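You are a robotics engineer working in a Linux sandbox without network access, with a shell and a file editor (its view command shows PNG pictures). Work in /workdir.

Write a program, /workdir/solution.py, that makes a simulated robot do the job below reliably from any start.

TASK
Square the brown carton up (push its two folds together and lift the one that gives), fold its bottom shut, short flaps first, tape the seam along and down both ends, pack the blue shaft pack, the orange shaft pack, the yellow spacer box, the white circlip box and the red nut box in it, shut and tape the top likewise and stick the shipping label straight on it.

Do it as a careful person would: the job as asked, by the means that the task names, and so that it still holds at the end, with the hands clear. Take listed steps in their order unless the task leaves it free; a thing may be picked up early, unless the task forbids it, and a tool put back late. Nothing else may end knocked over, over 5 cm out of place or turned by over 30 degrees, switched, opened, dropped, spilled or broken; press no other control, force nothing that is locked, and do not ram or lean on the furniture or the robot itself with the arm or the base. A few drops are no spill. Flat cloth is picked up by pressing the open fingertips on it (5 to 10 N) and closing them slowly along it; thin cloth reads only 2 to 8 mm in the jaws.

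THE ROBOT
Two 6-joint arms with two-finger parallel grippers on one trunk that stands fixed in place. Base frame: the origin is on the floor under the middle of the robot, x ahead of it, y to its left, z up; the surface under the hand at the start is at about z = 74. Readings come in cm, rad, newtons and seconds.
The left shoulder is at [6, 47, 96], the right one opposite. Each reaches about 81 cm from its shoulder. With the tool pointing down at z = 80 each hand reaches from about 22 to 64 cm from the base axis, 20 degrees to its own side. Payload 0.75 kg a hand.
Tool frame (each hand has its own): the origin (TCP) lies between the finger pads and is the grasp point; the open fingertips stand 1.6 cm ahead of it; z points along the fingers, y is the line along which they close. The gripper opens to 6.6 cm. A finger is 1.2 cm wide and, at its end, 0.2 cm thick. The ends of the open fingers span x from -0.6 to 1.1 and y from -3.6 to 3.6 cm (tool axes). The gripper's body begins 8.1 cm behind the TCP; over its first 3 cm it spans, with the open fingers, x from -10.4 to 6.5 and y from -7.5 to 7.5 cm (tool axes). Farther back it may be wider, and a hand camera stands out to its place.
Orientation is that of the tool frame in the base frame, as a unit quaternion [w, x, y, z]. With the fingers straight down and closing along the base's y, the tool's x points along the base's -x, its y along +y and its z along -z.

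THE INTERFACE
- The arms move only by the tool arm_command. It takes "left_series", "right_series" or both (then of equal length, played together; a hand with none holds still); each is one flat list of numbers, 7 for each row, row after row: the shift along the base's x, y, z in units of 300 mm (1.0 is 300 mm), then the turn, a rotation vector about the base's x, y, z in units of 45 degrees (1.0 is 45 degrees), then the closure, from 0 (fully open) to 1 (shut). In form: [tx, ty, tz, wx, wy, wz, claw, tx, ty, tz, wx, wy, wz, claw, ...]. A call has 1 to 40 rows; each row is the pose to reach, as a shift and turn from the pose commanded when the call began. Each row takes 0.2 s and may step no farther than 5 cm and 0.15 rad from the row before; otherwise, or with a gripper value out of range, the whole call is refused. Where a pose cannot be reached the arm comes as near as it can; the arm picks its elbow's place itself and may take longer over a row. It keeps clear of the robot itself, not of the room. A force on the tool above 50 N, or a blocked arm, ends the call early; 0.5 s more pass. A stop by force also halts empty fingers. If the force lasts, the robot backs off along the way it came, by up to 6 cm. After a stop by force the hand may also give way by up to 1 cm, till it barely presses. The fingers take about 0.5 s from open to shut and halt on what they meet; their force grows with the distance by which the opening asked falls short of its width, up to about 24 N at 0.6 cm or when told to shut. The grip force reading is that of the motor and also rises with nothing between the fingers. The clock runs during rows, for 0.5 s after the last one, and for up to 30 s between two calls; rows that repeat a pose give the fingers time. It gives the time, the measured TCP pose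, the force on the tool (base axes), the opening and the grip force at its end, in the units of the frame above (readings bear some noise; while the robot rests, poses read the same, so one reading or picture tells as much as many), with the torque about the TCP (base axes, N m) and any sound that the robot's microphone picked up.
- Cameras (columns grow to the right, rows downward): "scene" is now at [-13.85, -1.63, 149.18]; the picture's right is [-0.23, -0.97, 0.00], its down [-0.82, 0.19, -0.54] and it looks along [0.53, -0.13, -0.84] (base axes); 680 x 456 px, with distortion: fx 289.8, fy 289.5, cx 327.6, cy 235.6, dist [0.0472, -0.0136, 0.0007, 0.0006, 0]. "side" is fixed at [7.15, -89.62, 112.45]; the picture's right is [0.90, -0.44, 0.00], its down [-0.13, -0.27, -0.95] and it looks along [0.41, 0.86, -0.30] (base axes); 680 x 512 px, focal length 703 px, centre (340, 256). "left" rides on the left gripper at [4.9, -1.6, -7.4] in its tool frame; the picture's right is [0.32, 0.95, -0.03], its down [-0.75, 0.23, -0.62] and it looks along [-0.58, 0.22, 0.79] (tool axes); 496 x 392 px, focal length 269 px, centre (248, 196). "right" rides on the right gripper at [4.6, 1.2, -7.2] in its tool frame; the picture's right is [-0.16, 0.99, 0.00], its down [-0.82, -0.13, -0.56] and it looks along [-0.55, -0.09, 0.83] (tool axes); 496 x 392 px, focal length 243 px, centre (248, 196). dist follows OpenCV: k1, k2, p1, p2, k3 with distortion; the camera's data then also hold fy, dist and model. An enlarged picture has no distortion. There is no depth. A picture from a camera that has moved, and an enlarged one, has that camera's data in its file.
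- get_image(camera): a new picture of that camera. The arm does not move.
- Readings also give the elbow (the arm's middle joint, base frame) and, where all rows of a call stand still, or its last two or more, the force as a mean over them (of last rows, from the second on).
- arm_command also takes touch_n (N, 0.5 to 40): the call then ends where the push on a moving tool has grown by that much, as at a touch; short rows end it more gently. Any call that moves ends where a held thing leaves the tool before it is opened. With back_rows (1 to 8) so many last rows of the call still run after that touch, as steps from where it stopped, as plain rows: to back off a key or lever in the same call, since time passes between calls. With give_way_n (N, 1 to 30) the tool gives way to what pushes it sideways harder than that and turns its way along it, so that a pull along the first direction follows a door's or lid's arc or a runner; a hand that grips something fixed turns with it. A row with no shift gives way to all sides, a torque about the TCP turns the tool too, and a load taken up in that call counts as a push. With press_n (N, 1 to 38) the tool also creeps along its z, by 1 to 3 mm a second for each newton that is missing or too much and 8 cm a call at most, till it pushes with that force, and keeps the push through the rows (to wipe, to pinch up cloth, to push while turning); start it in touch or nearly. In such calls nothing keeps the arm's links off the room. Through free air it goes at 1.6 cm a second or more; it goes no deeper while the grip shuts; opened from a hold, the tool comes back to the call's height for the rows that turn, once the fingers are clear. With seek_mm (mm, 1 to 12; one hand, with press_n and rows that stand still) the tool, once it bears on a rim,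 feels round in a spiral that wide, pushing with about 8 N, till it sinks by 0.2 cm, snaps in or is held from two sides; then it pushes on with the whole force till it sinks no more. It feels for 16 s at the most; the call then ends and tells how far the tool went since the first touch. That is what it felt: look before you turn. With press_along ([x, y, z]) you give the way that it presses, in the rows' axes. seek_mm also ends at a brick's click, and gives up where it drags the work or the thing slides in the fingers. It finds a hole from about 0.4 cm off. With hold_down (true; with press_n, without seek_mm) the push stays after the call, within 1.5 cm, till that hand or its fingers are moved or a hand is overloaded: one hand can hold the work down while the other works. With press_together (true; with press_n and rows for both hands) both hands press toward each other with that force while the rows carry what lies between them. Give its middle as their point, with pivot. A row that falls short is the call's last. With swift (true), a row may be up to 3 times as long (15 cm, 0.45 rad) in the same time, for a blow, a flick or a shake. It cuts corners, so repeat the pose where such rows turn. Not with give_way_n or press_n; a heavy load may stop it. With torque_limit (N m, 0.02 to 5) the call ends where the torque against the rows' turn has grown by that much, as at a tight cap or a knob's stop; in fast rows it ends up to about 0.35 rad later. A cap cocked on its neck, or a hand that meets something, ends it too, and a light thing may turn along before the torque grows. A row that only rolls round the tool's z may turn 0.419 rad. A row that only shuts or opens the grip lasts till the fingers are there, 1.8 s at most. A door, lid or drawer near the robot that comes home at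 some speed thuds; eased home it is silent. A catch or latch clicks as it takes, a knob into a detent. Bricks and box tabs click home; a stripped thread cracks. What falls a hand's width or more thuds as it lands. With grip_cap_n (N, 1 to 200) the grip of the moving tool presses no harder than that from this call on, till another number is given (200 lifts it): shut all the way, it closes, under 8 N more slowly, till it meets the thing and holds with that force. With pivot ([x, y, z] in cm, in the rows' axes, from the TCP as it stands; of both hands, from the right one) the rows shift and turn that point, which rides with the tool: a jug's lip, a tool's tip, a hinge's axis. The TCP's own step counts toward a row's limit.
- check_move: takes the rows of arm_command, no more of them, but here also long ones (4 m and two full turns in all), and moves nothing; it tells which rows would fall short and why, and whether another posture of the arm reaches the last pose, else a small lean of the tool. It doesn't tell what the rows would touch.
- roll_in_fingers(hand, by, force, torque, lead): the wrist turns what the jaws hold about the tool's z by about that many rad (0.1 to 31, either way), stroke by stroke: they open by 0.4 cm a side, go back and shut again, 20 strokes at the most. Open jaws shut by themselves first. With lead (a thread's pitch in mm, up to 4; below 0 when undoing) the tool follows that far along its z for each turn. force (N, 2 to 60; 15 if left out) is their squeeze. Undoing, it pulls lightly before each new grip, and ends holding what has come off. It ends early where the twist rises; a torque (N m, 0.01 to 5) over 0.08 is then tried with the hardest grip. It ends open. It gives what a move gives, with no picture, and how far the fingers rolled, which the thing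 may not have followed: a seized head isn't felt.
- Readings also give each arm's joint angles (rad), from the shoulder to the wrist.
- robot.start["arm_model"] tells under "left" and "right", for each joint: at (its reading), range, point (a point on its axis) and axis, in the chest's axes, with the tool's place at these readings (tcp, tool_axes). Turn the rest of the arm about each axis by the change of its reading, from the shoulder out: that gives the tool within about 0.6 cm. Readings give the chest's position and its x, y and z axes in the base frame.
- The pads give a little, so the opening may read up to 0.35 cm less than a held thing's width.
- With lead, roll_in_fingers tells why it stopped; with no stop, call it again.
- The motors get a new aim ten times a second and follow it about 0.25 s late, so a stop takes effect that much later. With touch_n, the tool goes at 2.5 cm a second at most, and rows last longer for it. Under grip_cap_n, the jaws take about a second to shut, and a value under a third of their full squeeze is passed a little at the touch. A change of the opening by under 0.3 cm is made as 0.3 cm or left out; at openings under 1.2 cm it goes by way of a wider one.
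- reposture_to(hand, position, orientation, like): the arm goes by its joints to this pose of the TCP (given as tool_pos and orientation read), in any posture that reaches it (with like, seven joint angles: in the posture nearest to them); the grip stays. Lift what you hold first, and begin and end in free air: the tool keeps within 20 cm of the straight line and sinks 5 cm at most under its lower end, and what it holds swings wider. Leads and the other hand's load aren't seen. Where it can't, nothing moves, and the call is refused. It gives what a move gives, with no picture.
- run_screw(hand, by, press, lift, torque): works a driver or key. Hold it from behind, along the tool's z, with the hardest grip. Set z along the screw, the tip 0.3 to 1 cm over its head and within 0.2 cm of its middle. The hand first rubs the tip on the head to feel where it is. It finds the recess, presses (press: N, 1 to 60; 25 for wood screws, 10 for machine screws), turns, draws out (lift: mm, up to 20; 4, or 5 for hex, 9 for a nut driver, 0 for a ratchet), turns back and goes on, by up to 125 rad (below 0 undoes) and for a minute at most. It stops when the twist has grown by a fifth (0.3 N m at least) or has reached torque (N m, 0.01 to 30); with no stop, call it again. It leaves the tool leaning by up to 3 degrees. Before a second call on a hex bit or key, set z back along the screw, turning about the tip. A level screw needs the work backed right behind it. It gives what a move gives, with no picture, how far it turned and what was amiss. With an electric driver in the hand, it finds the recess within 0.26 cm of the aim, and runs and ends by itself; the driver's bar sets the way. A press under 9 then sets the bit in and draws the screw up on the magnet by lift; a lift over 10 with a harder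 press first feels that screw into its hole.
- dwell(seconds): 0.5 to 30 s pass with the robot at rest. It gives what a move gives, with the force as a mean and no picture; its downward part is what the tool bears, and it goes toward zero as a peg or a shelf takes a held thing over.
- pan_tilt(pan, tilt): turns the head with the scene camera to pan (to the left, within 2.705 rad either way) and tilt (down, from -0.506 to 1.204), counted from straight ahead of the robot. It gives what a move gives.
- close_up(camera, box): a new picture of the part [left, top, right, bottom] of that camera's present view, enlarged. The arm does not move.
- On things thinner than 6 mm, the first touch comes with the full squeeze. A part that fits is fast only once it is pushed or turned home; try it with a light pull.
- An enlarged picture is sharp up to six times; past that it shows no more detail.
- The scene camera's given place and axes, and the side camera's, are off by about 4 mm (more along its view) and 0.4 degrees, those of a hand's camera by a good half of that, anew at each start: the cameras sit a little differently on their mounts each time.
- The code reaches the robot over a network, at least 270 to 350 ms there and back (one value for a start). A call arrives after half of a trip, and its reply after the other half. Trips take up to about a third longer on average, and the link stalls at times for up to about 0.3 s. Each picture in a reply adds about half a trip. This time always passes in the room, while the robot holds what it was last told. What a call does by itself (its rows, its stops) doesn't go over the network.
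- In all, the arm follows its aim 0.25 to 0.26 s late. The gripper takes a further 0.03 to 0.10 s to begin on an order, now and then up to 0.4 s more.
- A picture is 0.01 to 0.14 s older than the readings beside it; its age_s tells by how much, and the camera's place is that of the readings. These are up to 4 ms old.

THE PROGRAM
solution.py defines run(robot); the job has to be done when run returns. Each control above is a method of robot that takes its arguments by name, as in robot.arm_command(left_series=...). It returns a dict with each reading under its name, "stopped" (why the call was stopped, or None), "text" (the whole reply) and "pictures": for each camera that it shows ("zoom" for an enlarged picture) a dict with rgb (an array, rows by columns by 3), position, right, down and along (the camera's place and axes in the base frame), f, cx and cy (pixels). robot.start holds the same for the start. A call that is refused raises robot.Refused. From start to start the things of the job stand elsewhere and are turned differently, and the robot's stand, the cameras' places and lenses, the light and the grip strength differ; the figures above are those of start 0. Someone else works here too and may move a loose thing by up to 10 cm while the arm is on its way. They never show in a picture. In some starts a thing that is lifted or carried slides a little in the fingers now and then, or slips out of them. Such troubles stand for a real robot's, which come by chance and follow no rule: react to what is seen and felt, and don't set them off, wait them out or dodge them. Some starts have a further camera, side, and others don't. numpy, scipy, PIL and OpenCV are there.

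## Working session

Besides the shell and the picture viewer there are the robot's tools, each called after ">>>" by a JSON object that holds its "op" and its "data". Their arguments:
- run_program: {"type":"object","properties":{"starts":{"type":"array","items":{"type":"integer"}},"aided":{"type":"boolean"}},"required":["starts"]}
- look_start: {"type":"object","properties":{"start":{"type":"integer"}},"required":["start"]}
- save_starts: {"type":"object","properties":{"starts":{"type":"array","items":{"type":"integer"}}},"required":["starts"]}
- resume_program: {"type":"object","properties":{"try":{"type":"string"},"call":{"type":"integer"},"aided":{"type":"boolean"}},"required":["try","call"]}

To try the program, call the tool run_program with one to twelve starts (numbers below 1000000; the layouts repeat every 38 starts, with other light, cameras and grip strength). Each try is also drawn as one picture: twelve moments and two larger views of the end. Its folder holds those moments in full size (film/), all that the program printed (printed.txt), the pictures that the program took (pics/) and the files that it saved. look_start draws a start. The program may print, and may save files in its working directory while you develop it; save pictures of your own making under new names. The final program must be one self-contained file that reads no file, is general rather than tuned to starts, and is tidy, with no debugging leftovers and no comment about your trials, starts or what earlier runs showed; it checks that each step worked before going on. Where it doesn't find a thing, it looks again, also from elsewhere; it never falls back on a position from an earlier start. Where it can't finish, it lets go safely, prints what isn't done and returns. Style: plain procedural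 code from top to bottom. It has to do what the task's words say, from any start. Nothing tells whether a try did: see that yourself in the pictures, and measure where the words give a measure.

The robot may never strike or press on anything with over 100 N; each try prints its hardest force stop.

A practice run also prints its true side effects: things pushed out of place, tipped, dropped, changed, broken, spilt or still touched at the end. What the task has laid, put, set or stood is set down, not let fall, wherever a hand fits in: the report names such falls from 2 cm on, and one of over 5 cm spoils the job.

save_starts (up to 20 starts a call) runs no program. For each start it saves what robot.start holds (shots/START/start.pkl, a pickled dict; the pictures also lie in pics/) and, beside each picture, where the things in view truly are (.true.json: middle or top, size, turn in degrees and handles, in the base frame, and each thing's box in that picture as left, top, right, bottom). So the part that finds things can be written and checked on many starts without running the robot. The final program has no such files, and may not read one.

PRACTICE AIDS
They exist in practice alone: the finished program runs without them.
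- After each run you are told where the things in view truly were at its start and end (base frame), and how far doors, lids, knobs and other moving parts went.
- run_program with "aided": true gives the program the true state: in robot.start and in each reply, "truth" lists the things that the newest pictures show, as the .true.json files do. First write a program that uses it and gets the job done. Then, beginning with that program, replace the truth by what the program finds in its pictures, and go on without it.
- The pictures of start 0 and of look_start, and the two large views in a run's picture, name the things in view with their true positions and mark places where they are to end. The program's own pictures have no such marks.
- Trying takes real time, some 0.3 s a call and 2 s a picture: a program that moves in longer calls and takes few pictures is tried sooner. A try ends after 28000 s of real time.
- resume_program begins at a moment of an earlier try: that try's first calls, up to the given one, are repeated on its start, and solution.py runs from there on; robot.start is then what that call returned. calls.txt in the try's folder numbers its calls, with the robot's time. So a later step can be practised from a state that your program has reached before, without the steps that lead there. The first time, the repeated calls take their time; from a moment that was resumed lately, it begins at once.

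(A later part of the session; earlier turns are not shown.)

```bash
cd /workdir && wc -l prog/*.py && cat prog/a_core.py
```

```text
  525 prog/a_core.py
   54 prog/b_look.py
  114 prog/c_outline.py
  162 prog/d_things.py
   62 prog/dev.py
  150 prog/e_calibrate.py
  132 prog/f_square.py
   80 prog/g_carry.py
   76 prog/h_shut.py
 1355 total
"""Squares a carton up, shuts and tapes its bottom, packs it, shuts and tapes its top, and labels it.

Lengths are in cm, forces in newtons and angles in degrees, but joint angles in rad.
A hand's pose is (point between the fingertips, tool axes as columns, opening).
A carton's axes are u (along it, toward the right arm), w (across it, away from the robot) and Z.
"""
import itertools
import re

import cv2
import numpy as np
from scipy.optimize import least_squares
from scipy.spatial import cKDTree
from scipy.spatial.transform import Rotation

X, Y, Z = np.eye(3)
FLAT = np.array([1.0, 1.0, 0.0])
CUBE = np.array(list(itertools.product((-1.0, 1.0), repeat=3)))
HANDS = ("left", "right")
OTHER = {"left": "right", "right": "left"}
SIDE = {"left": 1.0, "right": -1.0}

link = {}     # the robot and its latest readings
arms = {}     # for each hand: where it was sent, how it is calibrated and what it holds
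world = {}    # what has been found out about the workplace
things = {}   # where each thing was last seen, as a block: (middle, axes, half sizes)
solids = {}   # what the arms keep clear of: name -> list of blocks


class Trouble(Exception):
    """A step did not work out."""


class Slipped(Trouble):
    """What a hand held has left it."""


# ------------------------------------------------------------------ geometry

def unit(v):
    return np.asarray(v, float) / np.linalg.norm(v, axis=-1, keepdims=True)


def length(v):
    return np.linalg.norm(v, axis=-1)


def cos_sin(angle):
    return np.cos(np.radians(angle)), np.sin(np.radians(angle))


def matrix_of(rotation_vector):
    return Rotation.from_rotvec(rotation_vector).as_matrix()


def vector_of(rotation_matrix):
    return Rotation.from_matrix(rotation_matrix).as_rotvec()


def turn(axis, angle):
    return matrix_of(unit(axis) * np.radians(angle))


def angle_between(a, b):
    """Angle in rad between two sets of axes."""
    return np.arccos(np.clip(((a * b).sum((-1, -2)) - 1) / 2, -1, 1))


def heading(yaw):
    return np.array([*cos_sin(yaw), 0.0])


def yaw_of(direction):
    return np.degrees(np.arctan2(direction[1], direction[0]))


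def corners_of(middle, axes, half):
    return middle + CUBE * half @ axes.T


def lean(toward, angle):
    """Straight down, swung toward a level direction."""
    c, s = cos_sin(angle)
    return s * unit(toward) - c * Z


def tool(z, x=None, y=None):
    """Tool axes with the fingers along z and with x or y as near as can be to the one given."""
    z = unit(z)
    x = unit(np.cross(y, z) if x is None else x - z * (z @ x))
    return np.column_stack([x, np.cross(z, x), z])


# ------------------------------------------------------------------ the arms' model

UPPER_ARM, FOREARM, ELBOW_KINK = 30.59, 30.0, 0.196
TCP_TO_TIP = np.array([0.25, 0.0, 1.6])
WRIST_TO_TIP = TCP_TO_TIP + 19.97 * Z
FULL_OPENING = 6.6
JOINT_LOW = np.array([-3.054, -1.815, 0.58, -3.054, -1.832, -3.054])
JOINT_HIGH = np.array([3.054, 1.221, 3.0, 3.054, 2.199, 3.054])
JOINT_STIFFNESS = np.array([200.0, 250.0, 420.0, 110.0, 200.0, 20.0])
AS_BUILT = np.zeros(11)   # a calibration: six joint offsets, the shoulder's shift and its tilt

# Balls (x, y, z from the fingertips, radius) that fill a finger and the rest of the hand.
FINGER_BALLS = np.array([[0, 0.2, -0.4, 0.45], [0, 0.6, -2.6, 1.0], [-0.2, 1.1, -5.2, 1.7], [-0.2, 1.2, -7.8, 2.2]])
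HAND_BALLS = np.array([[x, y, -11.0, 1.35] for x in (-2.2, 1.8) for y in (-6.2, -2.1, 2.1, 6.2)]
                      + [[4.6, -1.2, -9.6, 1.6], [4.6, 1.2, -9.6, 1.6], [-9.3, 0, -13.2, 3.0], [-4.5, 0, -15.5, 3.0],
                         [0, 0, -14.5, 3.3], [0, 0, -18.0, 3.3], [0, 0, -21.6, 3.5]])
FOREARM_BALLS = np.array([[0.22, 5.0], [0.45, 3.5], [0.65, 3.0], [0.82, 3.0], [1.0, 4.0]])   # share of the way to the elbow, radius


def shoulder(hand):
    return np.array([6.0, 47.0 * SIDE[hand], 96.0])


def joint_turn(axis, angles):
    i, j = (axis + 1) % 3, (axis + 2) % 3
    m = np.zeros(np.shape(angles) + (3, 3))
    m[..., axis, axis] = 1
    m[..., i, i] = m[..., j, j] = np.cos(angles)
    m[..., j, i] = np.sin(angles)
    m[..., i, j] = -m[..., j, i]
    return m


def arm_points(hand, joints, calibration=None):
    """Fingertip point, tool axes, wrist and elbow for one posture or for rows of postures."""
    cal = arms[hand]["calibration"] if calibration is None else calibration
    q = np.moveaxis(joints + cal[:6], -1, 0)
    waist = matrix_of([cal[9], cal[10], 0]) @ joint_turn(2, -SIDE[hand] * q[0])
    elbow = shoulder(hand) + cal[6:9] + (waist @ joint_turn(1, q[1] + ELBOW_KINK))[..., 2] * UPPER_ARM
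    forearm = waist @ joint_turn(1, q[1] + q[2])
    wrist = elbow + forearm[..., 2] * FOREARM
    axes = forearm @ joint_turn(2, -SIDE[hand] * q[3]) @ joint_turn(1, q[4]) @ joint_turn(2, -SIDE[hand] * q[5])
    return wrist + axes @ WRIST_TO_TIP, axes, wrist, elbow


def postures_for(hand, tips, axes):
    """Both wrist postures for each of n poses (n, 2, 6); too far a pose gives a straight elbow."""
    cal, sign = arms[hand]["calibration"], -SIDE[hand]
    base = matrix_of([cal[9], cal[10], 0])
    out = (tips - axes @ WRIST_TO_TIP - shoulder(hand) - cal[6:9]) @ base
    reach = np.clip(length(out), 1.0, UPPER_ARM + FOREARM - 1e-6)
    azimuth, slope = np.arctan2(out[:, 1], out[:, 0]), np.arctan2(length(out[:, :2]), out[:, 2])
    upper = slope - np.arccos((UPPER_ARM ** 2 + reach ** 2 - FOREARM ** 2) / (2 * UPPER_ARM * reach)) - ELBOW_KINK
    fore = slope + np.arccos((FOREARM ** 2 + reach ** 2 - UPPER_ARM ** 2) / (2 * FOREARM * reach))
    m = np.swapaxes(base @ joint_turn(2, azimuth) @ joint_turn(1, fore), 1, 2) @ axes
    both = [[sign * azimuth, upper, fore - upper, sign * np.arctan2(flip * m[:, 1, 2], flip * m[:, 0, 2]),
             flip * np.arccos(np.clip(m[:, 2, 2], -1, 1)), sign * np.arctan2(flip * m[:, 2, 1], -flip * m[:, 2, 0])]
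            for flip in (1, -1)]
    return (np.moveaxis(np.array(both), -1, 0) - cal[:6] + np.pi) % (2 * np.pi) - np.pi


def joint_margin(joints):
    return np.minimum(joints - JOINT_LOW, JOINT_HIGH - joints).min(-1)


def point_rates(hand, joints, offset):
    """A point that rides on the tool, and how far it goes per rad of each joint (n, 3, 6)."""
    tips, axes = arm_points(hand, joints[:, None] + 1e-5 * np.eye(7, 6))[:2]
    points = tips + axes @ offset
    return points[:, 6], np.swapaxes(points[:, :6] - points[:, 6:], 1, 2) / 1e-5


def arm_balls(hand, joints, opening, loaded=True):
    """Middles (n, k, 3) and radii (k) of balls that fill the hand, what it holds and the forearm."""
    tips, axes, wrist, elbow = arm_points(hand, joints)
    finger = FINGER_BALLS + [0, opening / 2, 0, 0]
    balls = np.vstack([finger, finger * [1, -1, 1, 1], HAND_BALLS] + [arms[hand]["load"]] * loaded)
    on_hand = tips[:, None] + balls[:, :3] @ np.swapaxes(axes, 1, 2)
    on_forearm = wrist[:, None] + FOREARM_BALLS[:, :1] * (elbow - wrist)[:, None]
    return np.concatenate([on_hand, on_forearm], 1), np.r_[balls[:, 3], FOREARM_BALLS[:, 1]]


def gap_to(points, blocks):
    """How far each point is from the nearest of the blocks; below zero inside."""
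    if not blocks:
        return np.full(np.shape(points)[:-1], np.inf)
    middles, axes, halves = (np.array(part, float) for part in zip(*blocks))
    beyond = np.abs((np.reshape(points, (1, -1, 3)) - middles[:, None]) @ axes) - halves[:, None]
    return (length(np.maximum(beyond, 0)) + np.minimum(beyond.max(-1), 0)).min(0).reshape(np.shape(points)[:-1])


def clearance(hand, joints, opening, ignore=()):
    """For each posture, the least gap between the arm and the table, the robot and all solids."""
    points, radii = arm_balls(hand, joints, opening)
    x, y, z = np.moveaxis(points, -1, 0)
    platform = np.hypot(np.maximum(x - 18, 0), np.maximum(z - 83.5, 0))
    turrets = np.hypot(np.maximum(np.hypot(x - 6, np.abs(y) - 47) - 8.7, 0), np.maximum(z - 98, 0))
    gaps = [platform - 1.2, turrets - 1.2, gap_to(points, [block for name in solids if name not in ignore for block in solids[name]])]
    if "table" not in ignore:
        gaps.append(z - world["table"])
    if OTHER[hand] not in ignore:
        other = arms[OTHER[hand]]
        others, other_radii = arm_balls(OTHER[hand], other["joints"][None], other["opening"])
        squares = (points ** 2).sum(-1)[..., None] + (others[0] ** 2).sum(-1) - 2 * points @ others[0].T
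        gaps.append((np.sqrt(np.abs(squares)) - other_radii).min(-1))
    return (np.min(gaps, 0) - radii).min(-1)


# ------------------------------------------------------------------ talking to the robot

def ask(control, **arguments):
    reply = getattr(link["robot"], control)(**arguments)
    dev_reply(control, reply)  # dev
    if "left_tool_pos" in reply:
        link["readings"] = {key: value for key, value in reply.items() if key.startswith(HANDS)}
    link["sounds"] += " ".join(re.findall(r"heard.*", reply["text"]))
    return reply


def reading(hand, name):
    return np.array(link["readings"][f"{hand}_{name}"], float)


def joints_now(hand):
    return np.delete(reading(hand, "joint angles"), 2)


def pose_now(hand):
    return arm_points(hand, joints_now(hand))[:2]


def pose_sent(hand):
    return (*arm_points(hand, arms[hand]["joints"])[:2], arms[hand]["opening"])


def as_command(hand, joints):
    """The TCP pose that the robot has to be told in order to aim its motors at these joint angles."""
    tips, axes = arm_points(hand, joints, AS_BUILT)[:2]
    return tips - axes @ TCP_TO_TIP, axes


def joint_lag(hand, joints, way):
    """How far weight and friction leave each joint from its aim, by the way (-1 to 1) that it last turned."""
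    levers = -point_rates(hand, np.atleast_2d(joints), -15 * Z)[1][:, 2].reshape(joints.shape)
    falling = [3.5, 4.2, 11.6, 5.7, 6.4, 3.3] + levers * [0, 0.86, 0.12, 1.3, 0.6, 0]
    rising = [-3.9, -9.3, -7.7, -4.4, -4.6, -4.3] + levers * [0, 0.27, 0.13, 1.2, 0.5, 0]
    return (falling * (1 - way) + rising * (1 + way)) / 2000


def restate_command(hand):
    """Makes the commanded pose known exactly, as it is not after a stop. The hand must be in free air."""
    arm = arms[hand]
    aim = arm["joints"] - joint_lag(hand, arm["joints"], arm["way"])
    point, axes = as_command(hand, aim)
    try:
        reply = ask("reposture_to", hand=hand, position=point.tolist(), like=np.insert(aim, 2, 0).tolist(),
                    orientation=np.roll(Rotation.from_matrix(axes).as_quat(), 1).tolist())
    except link["robot"].Refused:
        return
    if reply["stopped"]:
        take_stock(hand)
    else:
        arm.update(command=(point, axes), exact=True)


def take_stock(hand):
    """After a stop the arm is told to stay where it is."""
    joints, way = joints_now(hand), np.zeros(6)
    arms[hand].update(joints=joints, way=way, push=np.zeros(3), exact=False,
                      command=as_command(hand, joints - joint_lag(hand, joints, way)))


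def between(rows, places):
    """Rows read off at fractional row numbers."""
    low = np.minimum(places.astype(int), len(rows) - 2)
    share = (places - low).reshape((-1,) + (1,) * (rows.ndim - 1))
    return rows[low] * (1 - share) + rows[low + 1] * share


def split_steps(sizes):
    """Fractional row numbers that cut each step into as many parts as its size asks for."""
    return np.concatenate([[0.0]] + [k + np.arange(1, n + 1) / n for k, n in enumerate(sizes.astype(int) + 1)])


def keep_point_straight(hand, joints, places):
    """In-between postures whose first three joints keep the hand's working point on its straight line."""
    offset = arms[hand]["working point"]
    wanted = between(point_rates(hand, joints, offset)[0], places)
    joints = between(joints, places)
    for _ in range(5):
        points, rates = point_rates(hand, joints, offset)
        rates_t = np.swapaxes(rates[..., :3], 1, 2)
        joints[:, :3] += np.linalg.solve(rates_t @ rates[..., :3] + np.eye(3), rates_t @ (wanted - points)[..., None])[..., 0]
    return joints


def motor_rows(hand, joints, openings, push):
    """Rows of: motor aims, joints, ways of turning, push and opening."""
    arm = arms[hand]
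    ways = [arm["way"]]
    for change in np.diff(joints, axis=0):
        ways.append(np.clip(ways[-1] + change / 0.003, -1, 1))
    pushes = np.linspace(arm["push"], arm["push"] if push is None else push, len(joints))
    bend = np.einsum("ni,nij->nj", pushes, point_rates(hand, joints, np.zeros(3))[1]) / 100 / JOINT_STIFFNESS
    return np.column_stack([joints - joint_lag(hand, joints, np.array(ways)) + bend, joints, ways, pushes, openings])


def follow(paths, push=None, **options):
    """Takes the arms along {hand: (rows of joints, openings)}, which begin where they stand.

    push is {hand: force}: what the hand is to exert by the end, and from then on.
    """
    places = split_steps(np.max([np.abs(np.diff(joints, axis=0)).max(1) for joints, _ in paths.values()], 0) / 0.13)
    rows = {hand: motor_rows(hand, keep_point_straight(hand, joints, places), between(openings, places), (push or {}).get(hand))
            for hand, (joints, openings) in paths.items()}
    sizes = []
    for hand in paths:
        points, axes = as_command(hand, rows[hand][:, :6])
        points[0], axes[0] = arms[hand]["command"]
        sizes += [length(np.diff(points, axis=0)) / 4.6, angle_between(axes[1:], axes[:-1]) / 0.14]
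    places = split_steps(np.max(sizes, 0))[1:]
    rows = {hand: between(rows[hand], places) for hand in paths}
    done = 0
    while done < len(places):
        commands = {hand: as_command(hand, rows[hand][done:done + 40, :6]) for hand in paths}
        near = np.all([angle_between(commands[hand][1], arms[hand]["command"][1]) < 2.9 for hand in paths], 0)
        count = len(near) if near.all() else int(near.argmin())
        series = {}
        for hand, (points, axes) in commands.items():
            point, start = arms[hand]["command"]
            closure = np.clip(1 - rows[hand][done:done + 40, 21] / FULL_OPENING, 0, 1)
            table = np.column_stack([(points - point) / 30, vector_of(axes @ start.T) / (np.pi / 4), closure])
            series[f"{hand}_series"] = table[:count].ravel().tolist()
        reply = ask("arm_command", **series, **options)
        stop = reply["stopped"] or ("a pose was out of reach" if "out of reach" in reply["text"] else "")
        count = min([count] + [int(row) for row in re.findall(r"in row (\d+)", stop)])
        done += count
        for hand, (points, axes) in commands.items():
            row = rows[hand][done - 1]
            arms[hand].update(command=(points[count - 1], axes[count - 1]), joints=row[6:12], way=row[12:18], push=row[18:21], opening=row[21])
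            dev_moved(hand, row, stop, options)  # dev
            if stop:
                take_stock(hand)
        if "left the tool" in stop:
            if any(arms[hand]["holds"] and f"{hand} hand" in stop for hand in paths):
                raise Slipped(stop)
            rest = {hand: (np.vstack([arms[hand]["joints"], rows[hand][done - 1:, 6:12]]),
                           np.r_[arms[hand]["opening"], rows[hand][done - 1:, 21]]) for hand in paths}
            return follow(rest, {hand: rows[hand][-1, 18:21] for hand in paths}, **options)
        if stop:
            raise Trouble(stop)


# ------------------------------------------------------------------ moving

def waypoints(routes, step=2.0, swing=7.0):
    """Cuts {hand: poses} into equally many short steps: {hand: (points, axes, openings)}."""
    counts = [max(max(length(poses[k + 1][0] - poses[k][0]) / step, np.degrees(angle_between(poses[k + 1][1], poses[k][1])) / swing)
                  for poses in routes.values()) for k in range(len(next(iter(routes.values()))) - 1)]
    places = split_steps(np.array(counts) * 0.999)
    low = np.minimum(places.astype(int), len(counts) - 1)
    cut = {}
    for hand, poses in routes.items():
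        points, axes, openings = (np.array(part, float) for part in zip(*poses))
        turns = vector_of(axes[1:] @ np.swapaxes(axes[:-1], 1, 2))
        cut[hand] = (between(points, places), matrix_of(turns[low] * (places - low)[:, None]) @ axes[low], between(openings, places))
    return cut


def joint_path(hand, points, axes, start=None, slack=6.0):
    """The smoothest rows of joints through the waypoints, or None.

    The wrist may change over to its other posture where that turns the tool off its course by less than slack.
    """
    options = postures_for(hand, points, axes)
    margins = joint_margin(options)
    unfit = np.where(margins < 0.015, np.inf, np.maximum(0.15 - margins, 0))
    if np.isinf(unfit[1:].min(1)).any():
        return None
    before, after = options[:-1, :, None], options[1:, None]
    halfway = arm_points(hand, (before + after) / 2)[1]
    off = np.degrees(angle_between(halfway, axes[:-1, None, None]) + angle_between(halfway, axes[1:, None, None])
                     - angle_between(axes[:-1], axes[1:])[:, None, None]) / 2
    steps = np.where(off > slack, np.inf, np.abs(after - before).sum(-1) + 0.2 * off)
    if start is None:
        total = unfit[0] + 0.2 * np.abs(options[0] - arms[hand]["joints"]).sum(-1)
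    else:
        total = np.where(np.arange(2) == np.abs(options[0] - start).sum(-1).argmin(), 0.0, np.inf)
    came_from = []
    for k in range(len(steps)):
        sums = total[:, None] + steps[k]
        came_from.append(sums.argmin(0))
        total = sums.min(0) + unfit[k + 1]
    if np.isinf(total.min()):
        return None
    choices = [total.argmin()]
    for origin in came_from[::-1]:
        choices.append(origin[choices[-1]])
    joints = options[np.arange(len(options)), choices[::-1]]
    if start is not None:
        joints[0] = start
    return joints


def room_along(hand, poses, ignore=(), slack=6.0):
    """The least gap that the arm would have on straight lines through the poses; -99 if it cannot follow them."""
    points, axes, openings = waypoints({hand: poses + poses[-1:]}, 3.0, 10.0)[hand]
    joints = joint_path(hand, points, axes, slack=slack)
    return -99.0 if joints is None else clearance(hand, joints, openings.max(), ignore).min()


def most_room(hand, options, route, ignore=(), enough=1.5):
    """The first of the options whose route(*option) leaves the arm enough room, or else the one that leaves most: (room, option)."""
    rooms = []
    for option in options:
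        rooms.append((room_along(hand, route(*option), ignore), option))
        if rooms[-1][0] >= enough:
            break
    return max(rooms, key=lambda pair: pair[0])


def roomiest(hand, options, route, ignore=()):
    room, option = most_room(hand, options, route, ignore)
    note("roomiest", hand, room, option)  # dev
    if room < -1:
        raise Trouble(f"the {hand} hand has no room")
    return option


def move(step=2.0, swing=7.0, hold=0, slack=6.0, push=None, options=None, **goals):
    """Straight moves of one hand or both through lists of poses, step cm and swing degrees to a row at most."""
    routes = {hand: [pose_sent(hand)] + poses for hand, poses in goals.items()}
    longest = max(map(len, routes.values())) + hold
    cut = waypoints({hand: poses + poses[-1:] * (longest - len(poses)) for hand, poses in routes.items()}, step, swing)
    paths = {hand: (joint_path(hand, points, axes, arms[hand]["joints"], slack), openings) for hand, (points, axes, openings) in cut.items()}
    for hand, (joints, _) in paths.items():
        if joints is None:
            dev_unreachable(hand, cut[hand])  # dev
            raise Trouble(f"the {hand} arm does not reach")
    follow(paths, push, **(options or {}))


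def shifted(hand, shift, opening=None):
    """The pose that a hand was sent to, shifted."""
    point, axes, present = pose_sent(hand)
    return point + shift, axes, present if opening is None else opening


def set_jaws(opening, hands, squeeze=200):
    rows = 5 if squeeze < 24 else 3
    move(hold=rows, options={"grip_cap_n": squeeze}, **{hand: [shifted(hand, 0, opening)] for hand in hands})


def exert(**pushes):
    """Lets hands that touch something push on it with these forces."""
    move(hold=4, push=pushes, **{hand: [pose_sent(hand)] for hand in pushes})


def joint_line(corners):
    corners = np.array(corners)
    return between(corners, split_steps(np.abs(np.diff(corners, axis=0) * [1.5, 1.5, 1.2, 1, 1, 1]).max(1) / 0.12))


def raised(hand, joints, up, back):
    """A posture with the wrist higher and nearer to the shoulder, and the hand turned much as before."""
    tip, axes, wrist, _ = arm_points(hand, joints)
    options = postures_for(hand, (tip + up * Z - back * unit((wrist - shoulder(hand)) * FLAT))[None], axes[None])[0]
    return np.clip(options[np.abs(options - joints).sum(1).argmin()], JOINT_LOW + 0.05, JOINT_HIGH - 0.05)


def travel_to_posture(hand, goal, opening):
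    """Goes through free air to a posture, by way of one or two higher ones where something is in between."""
    arm = arms[hand]
    start, widest = arm["joints"], max(opening, arm["opening"])
    if np.allclose(start, goal, atol=1e-3) and opening == arm["opening"]:
        return
    ends = clearance(hand, np.array([start, goal]), widest)
    if not arm["exact"] and ends[0] > 2.5:
        restate_command(hand)
    chance = np.random.default_rng(0)
    candidates = [[start, goal]]
    for size in np.linspace(6, 30, 150):
        first, second = (raised(hand, end, *chance.uniform([0, -0.3], 1) * size) for end in (start, goal))
        middle = raised(hand, start + (goal - start) * chance.uniform(0, 1, 6), *chance.uniform([0, -0.5], 1) * size)
        candidates += [[start, middle, goal], [start, first, second, goal], [start, first, middle, second, goal]]
    candidates.sort(key=lambda corners: np.abs(np.diff(corners, axis=0)).max(1).sum())
    for wanted in (3.0, 1.2):
        for corners in candidates:
            joints = joint_line(corners)
            rows = np.arange(len(joints))
            needed = np.minimum(wanted, np.minimum(ends[0] + 0.4 * rows, ends[1] + 0.4 * rows[::-1]) - 0.6)
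            if (clearance(hand, joints, widest) >= needed).all():
                openings = np.interp(rows, [0, min(4, rows[-1])], [arm["opening"], opening])
                follow({hand: (joints, openings)})
                if not arm["exact"] or np.abs(joints_now(hand) - goal).max() > 0.5:
                    restate_command(hand)
                return
    note("no way", hand, start, goal, ends)  # dev
    raise Trouble(f"the {hand} arm finds no free way")


def travel(hand, poses, slack=6.0):
    """Goes through free air to the first pose, in a posture from which the others can be followed."""
    points, axes, _ = waypoints({hand: poses + poses[-1:]}, 3.0, 10.0)[hand]
    joints = joint_path(hand, points, axes, slack=slack)
    if joints is None:
        dev_unreachable(hand, (points, axes))  # dev
        raise Trouble(f"the {hand} arm does not reach")
    travel_to_posture(hand, joints[0], poses[0][2])


def park(hand):
    """Takes an arm out of the scene camera's view of the table."""
    travel_to_posture(hand, np.array([-0.25, -0.5, 1.75, 0.0, 1.3, 0.0]), arms[hand]["opening"])


def let_go_of_load(hand):
    arms[hand].update({"holds": False, "load": np.zeros((0, 4)), "working point": np.zeros(3)})


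def wake_up(robot):
    for table in (link, arms, world, things, solids):
        table.clear()
    link.update(robot=robot, sounds="", readings={key: value for key, value in robot.start.items() if key.startswith(HANDS)})
    world.update({"table": 74.0, "table felt": False, "camera": np.zeros(6), "casts": {}, "upper flaps": OPEN, "lower flaps": OPEN})
    for hand in HANDS:
        arms[hand] = {"calibration": AS_BUILT, "opening": FULL_OPENING}
        let_go_of_load(hand)
        take_stock(hand)
        restate_command(hand)
    for hand in HANDS:
        park(hand)
```

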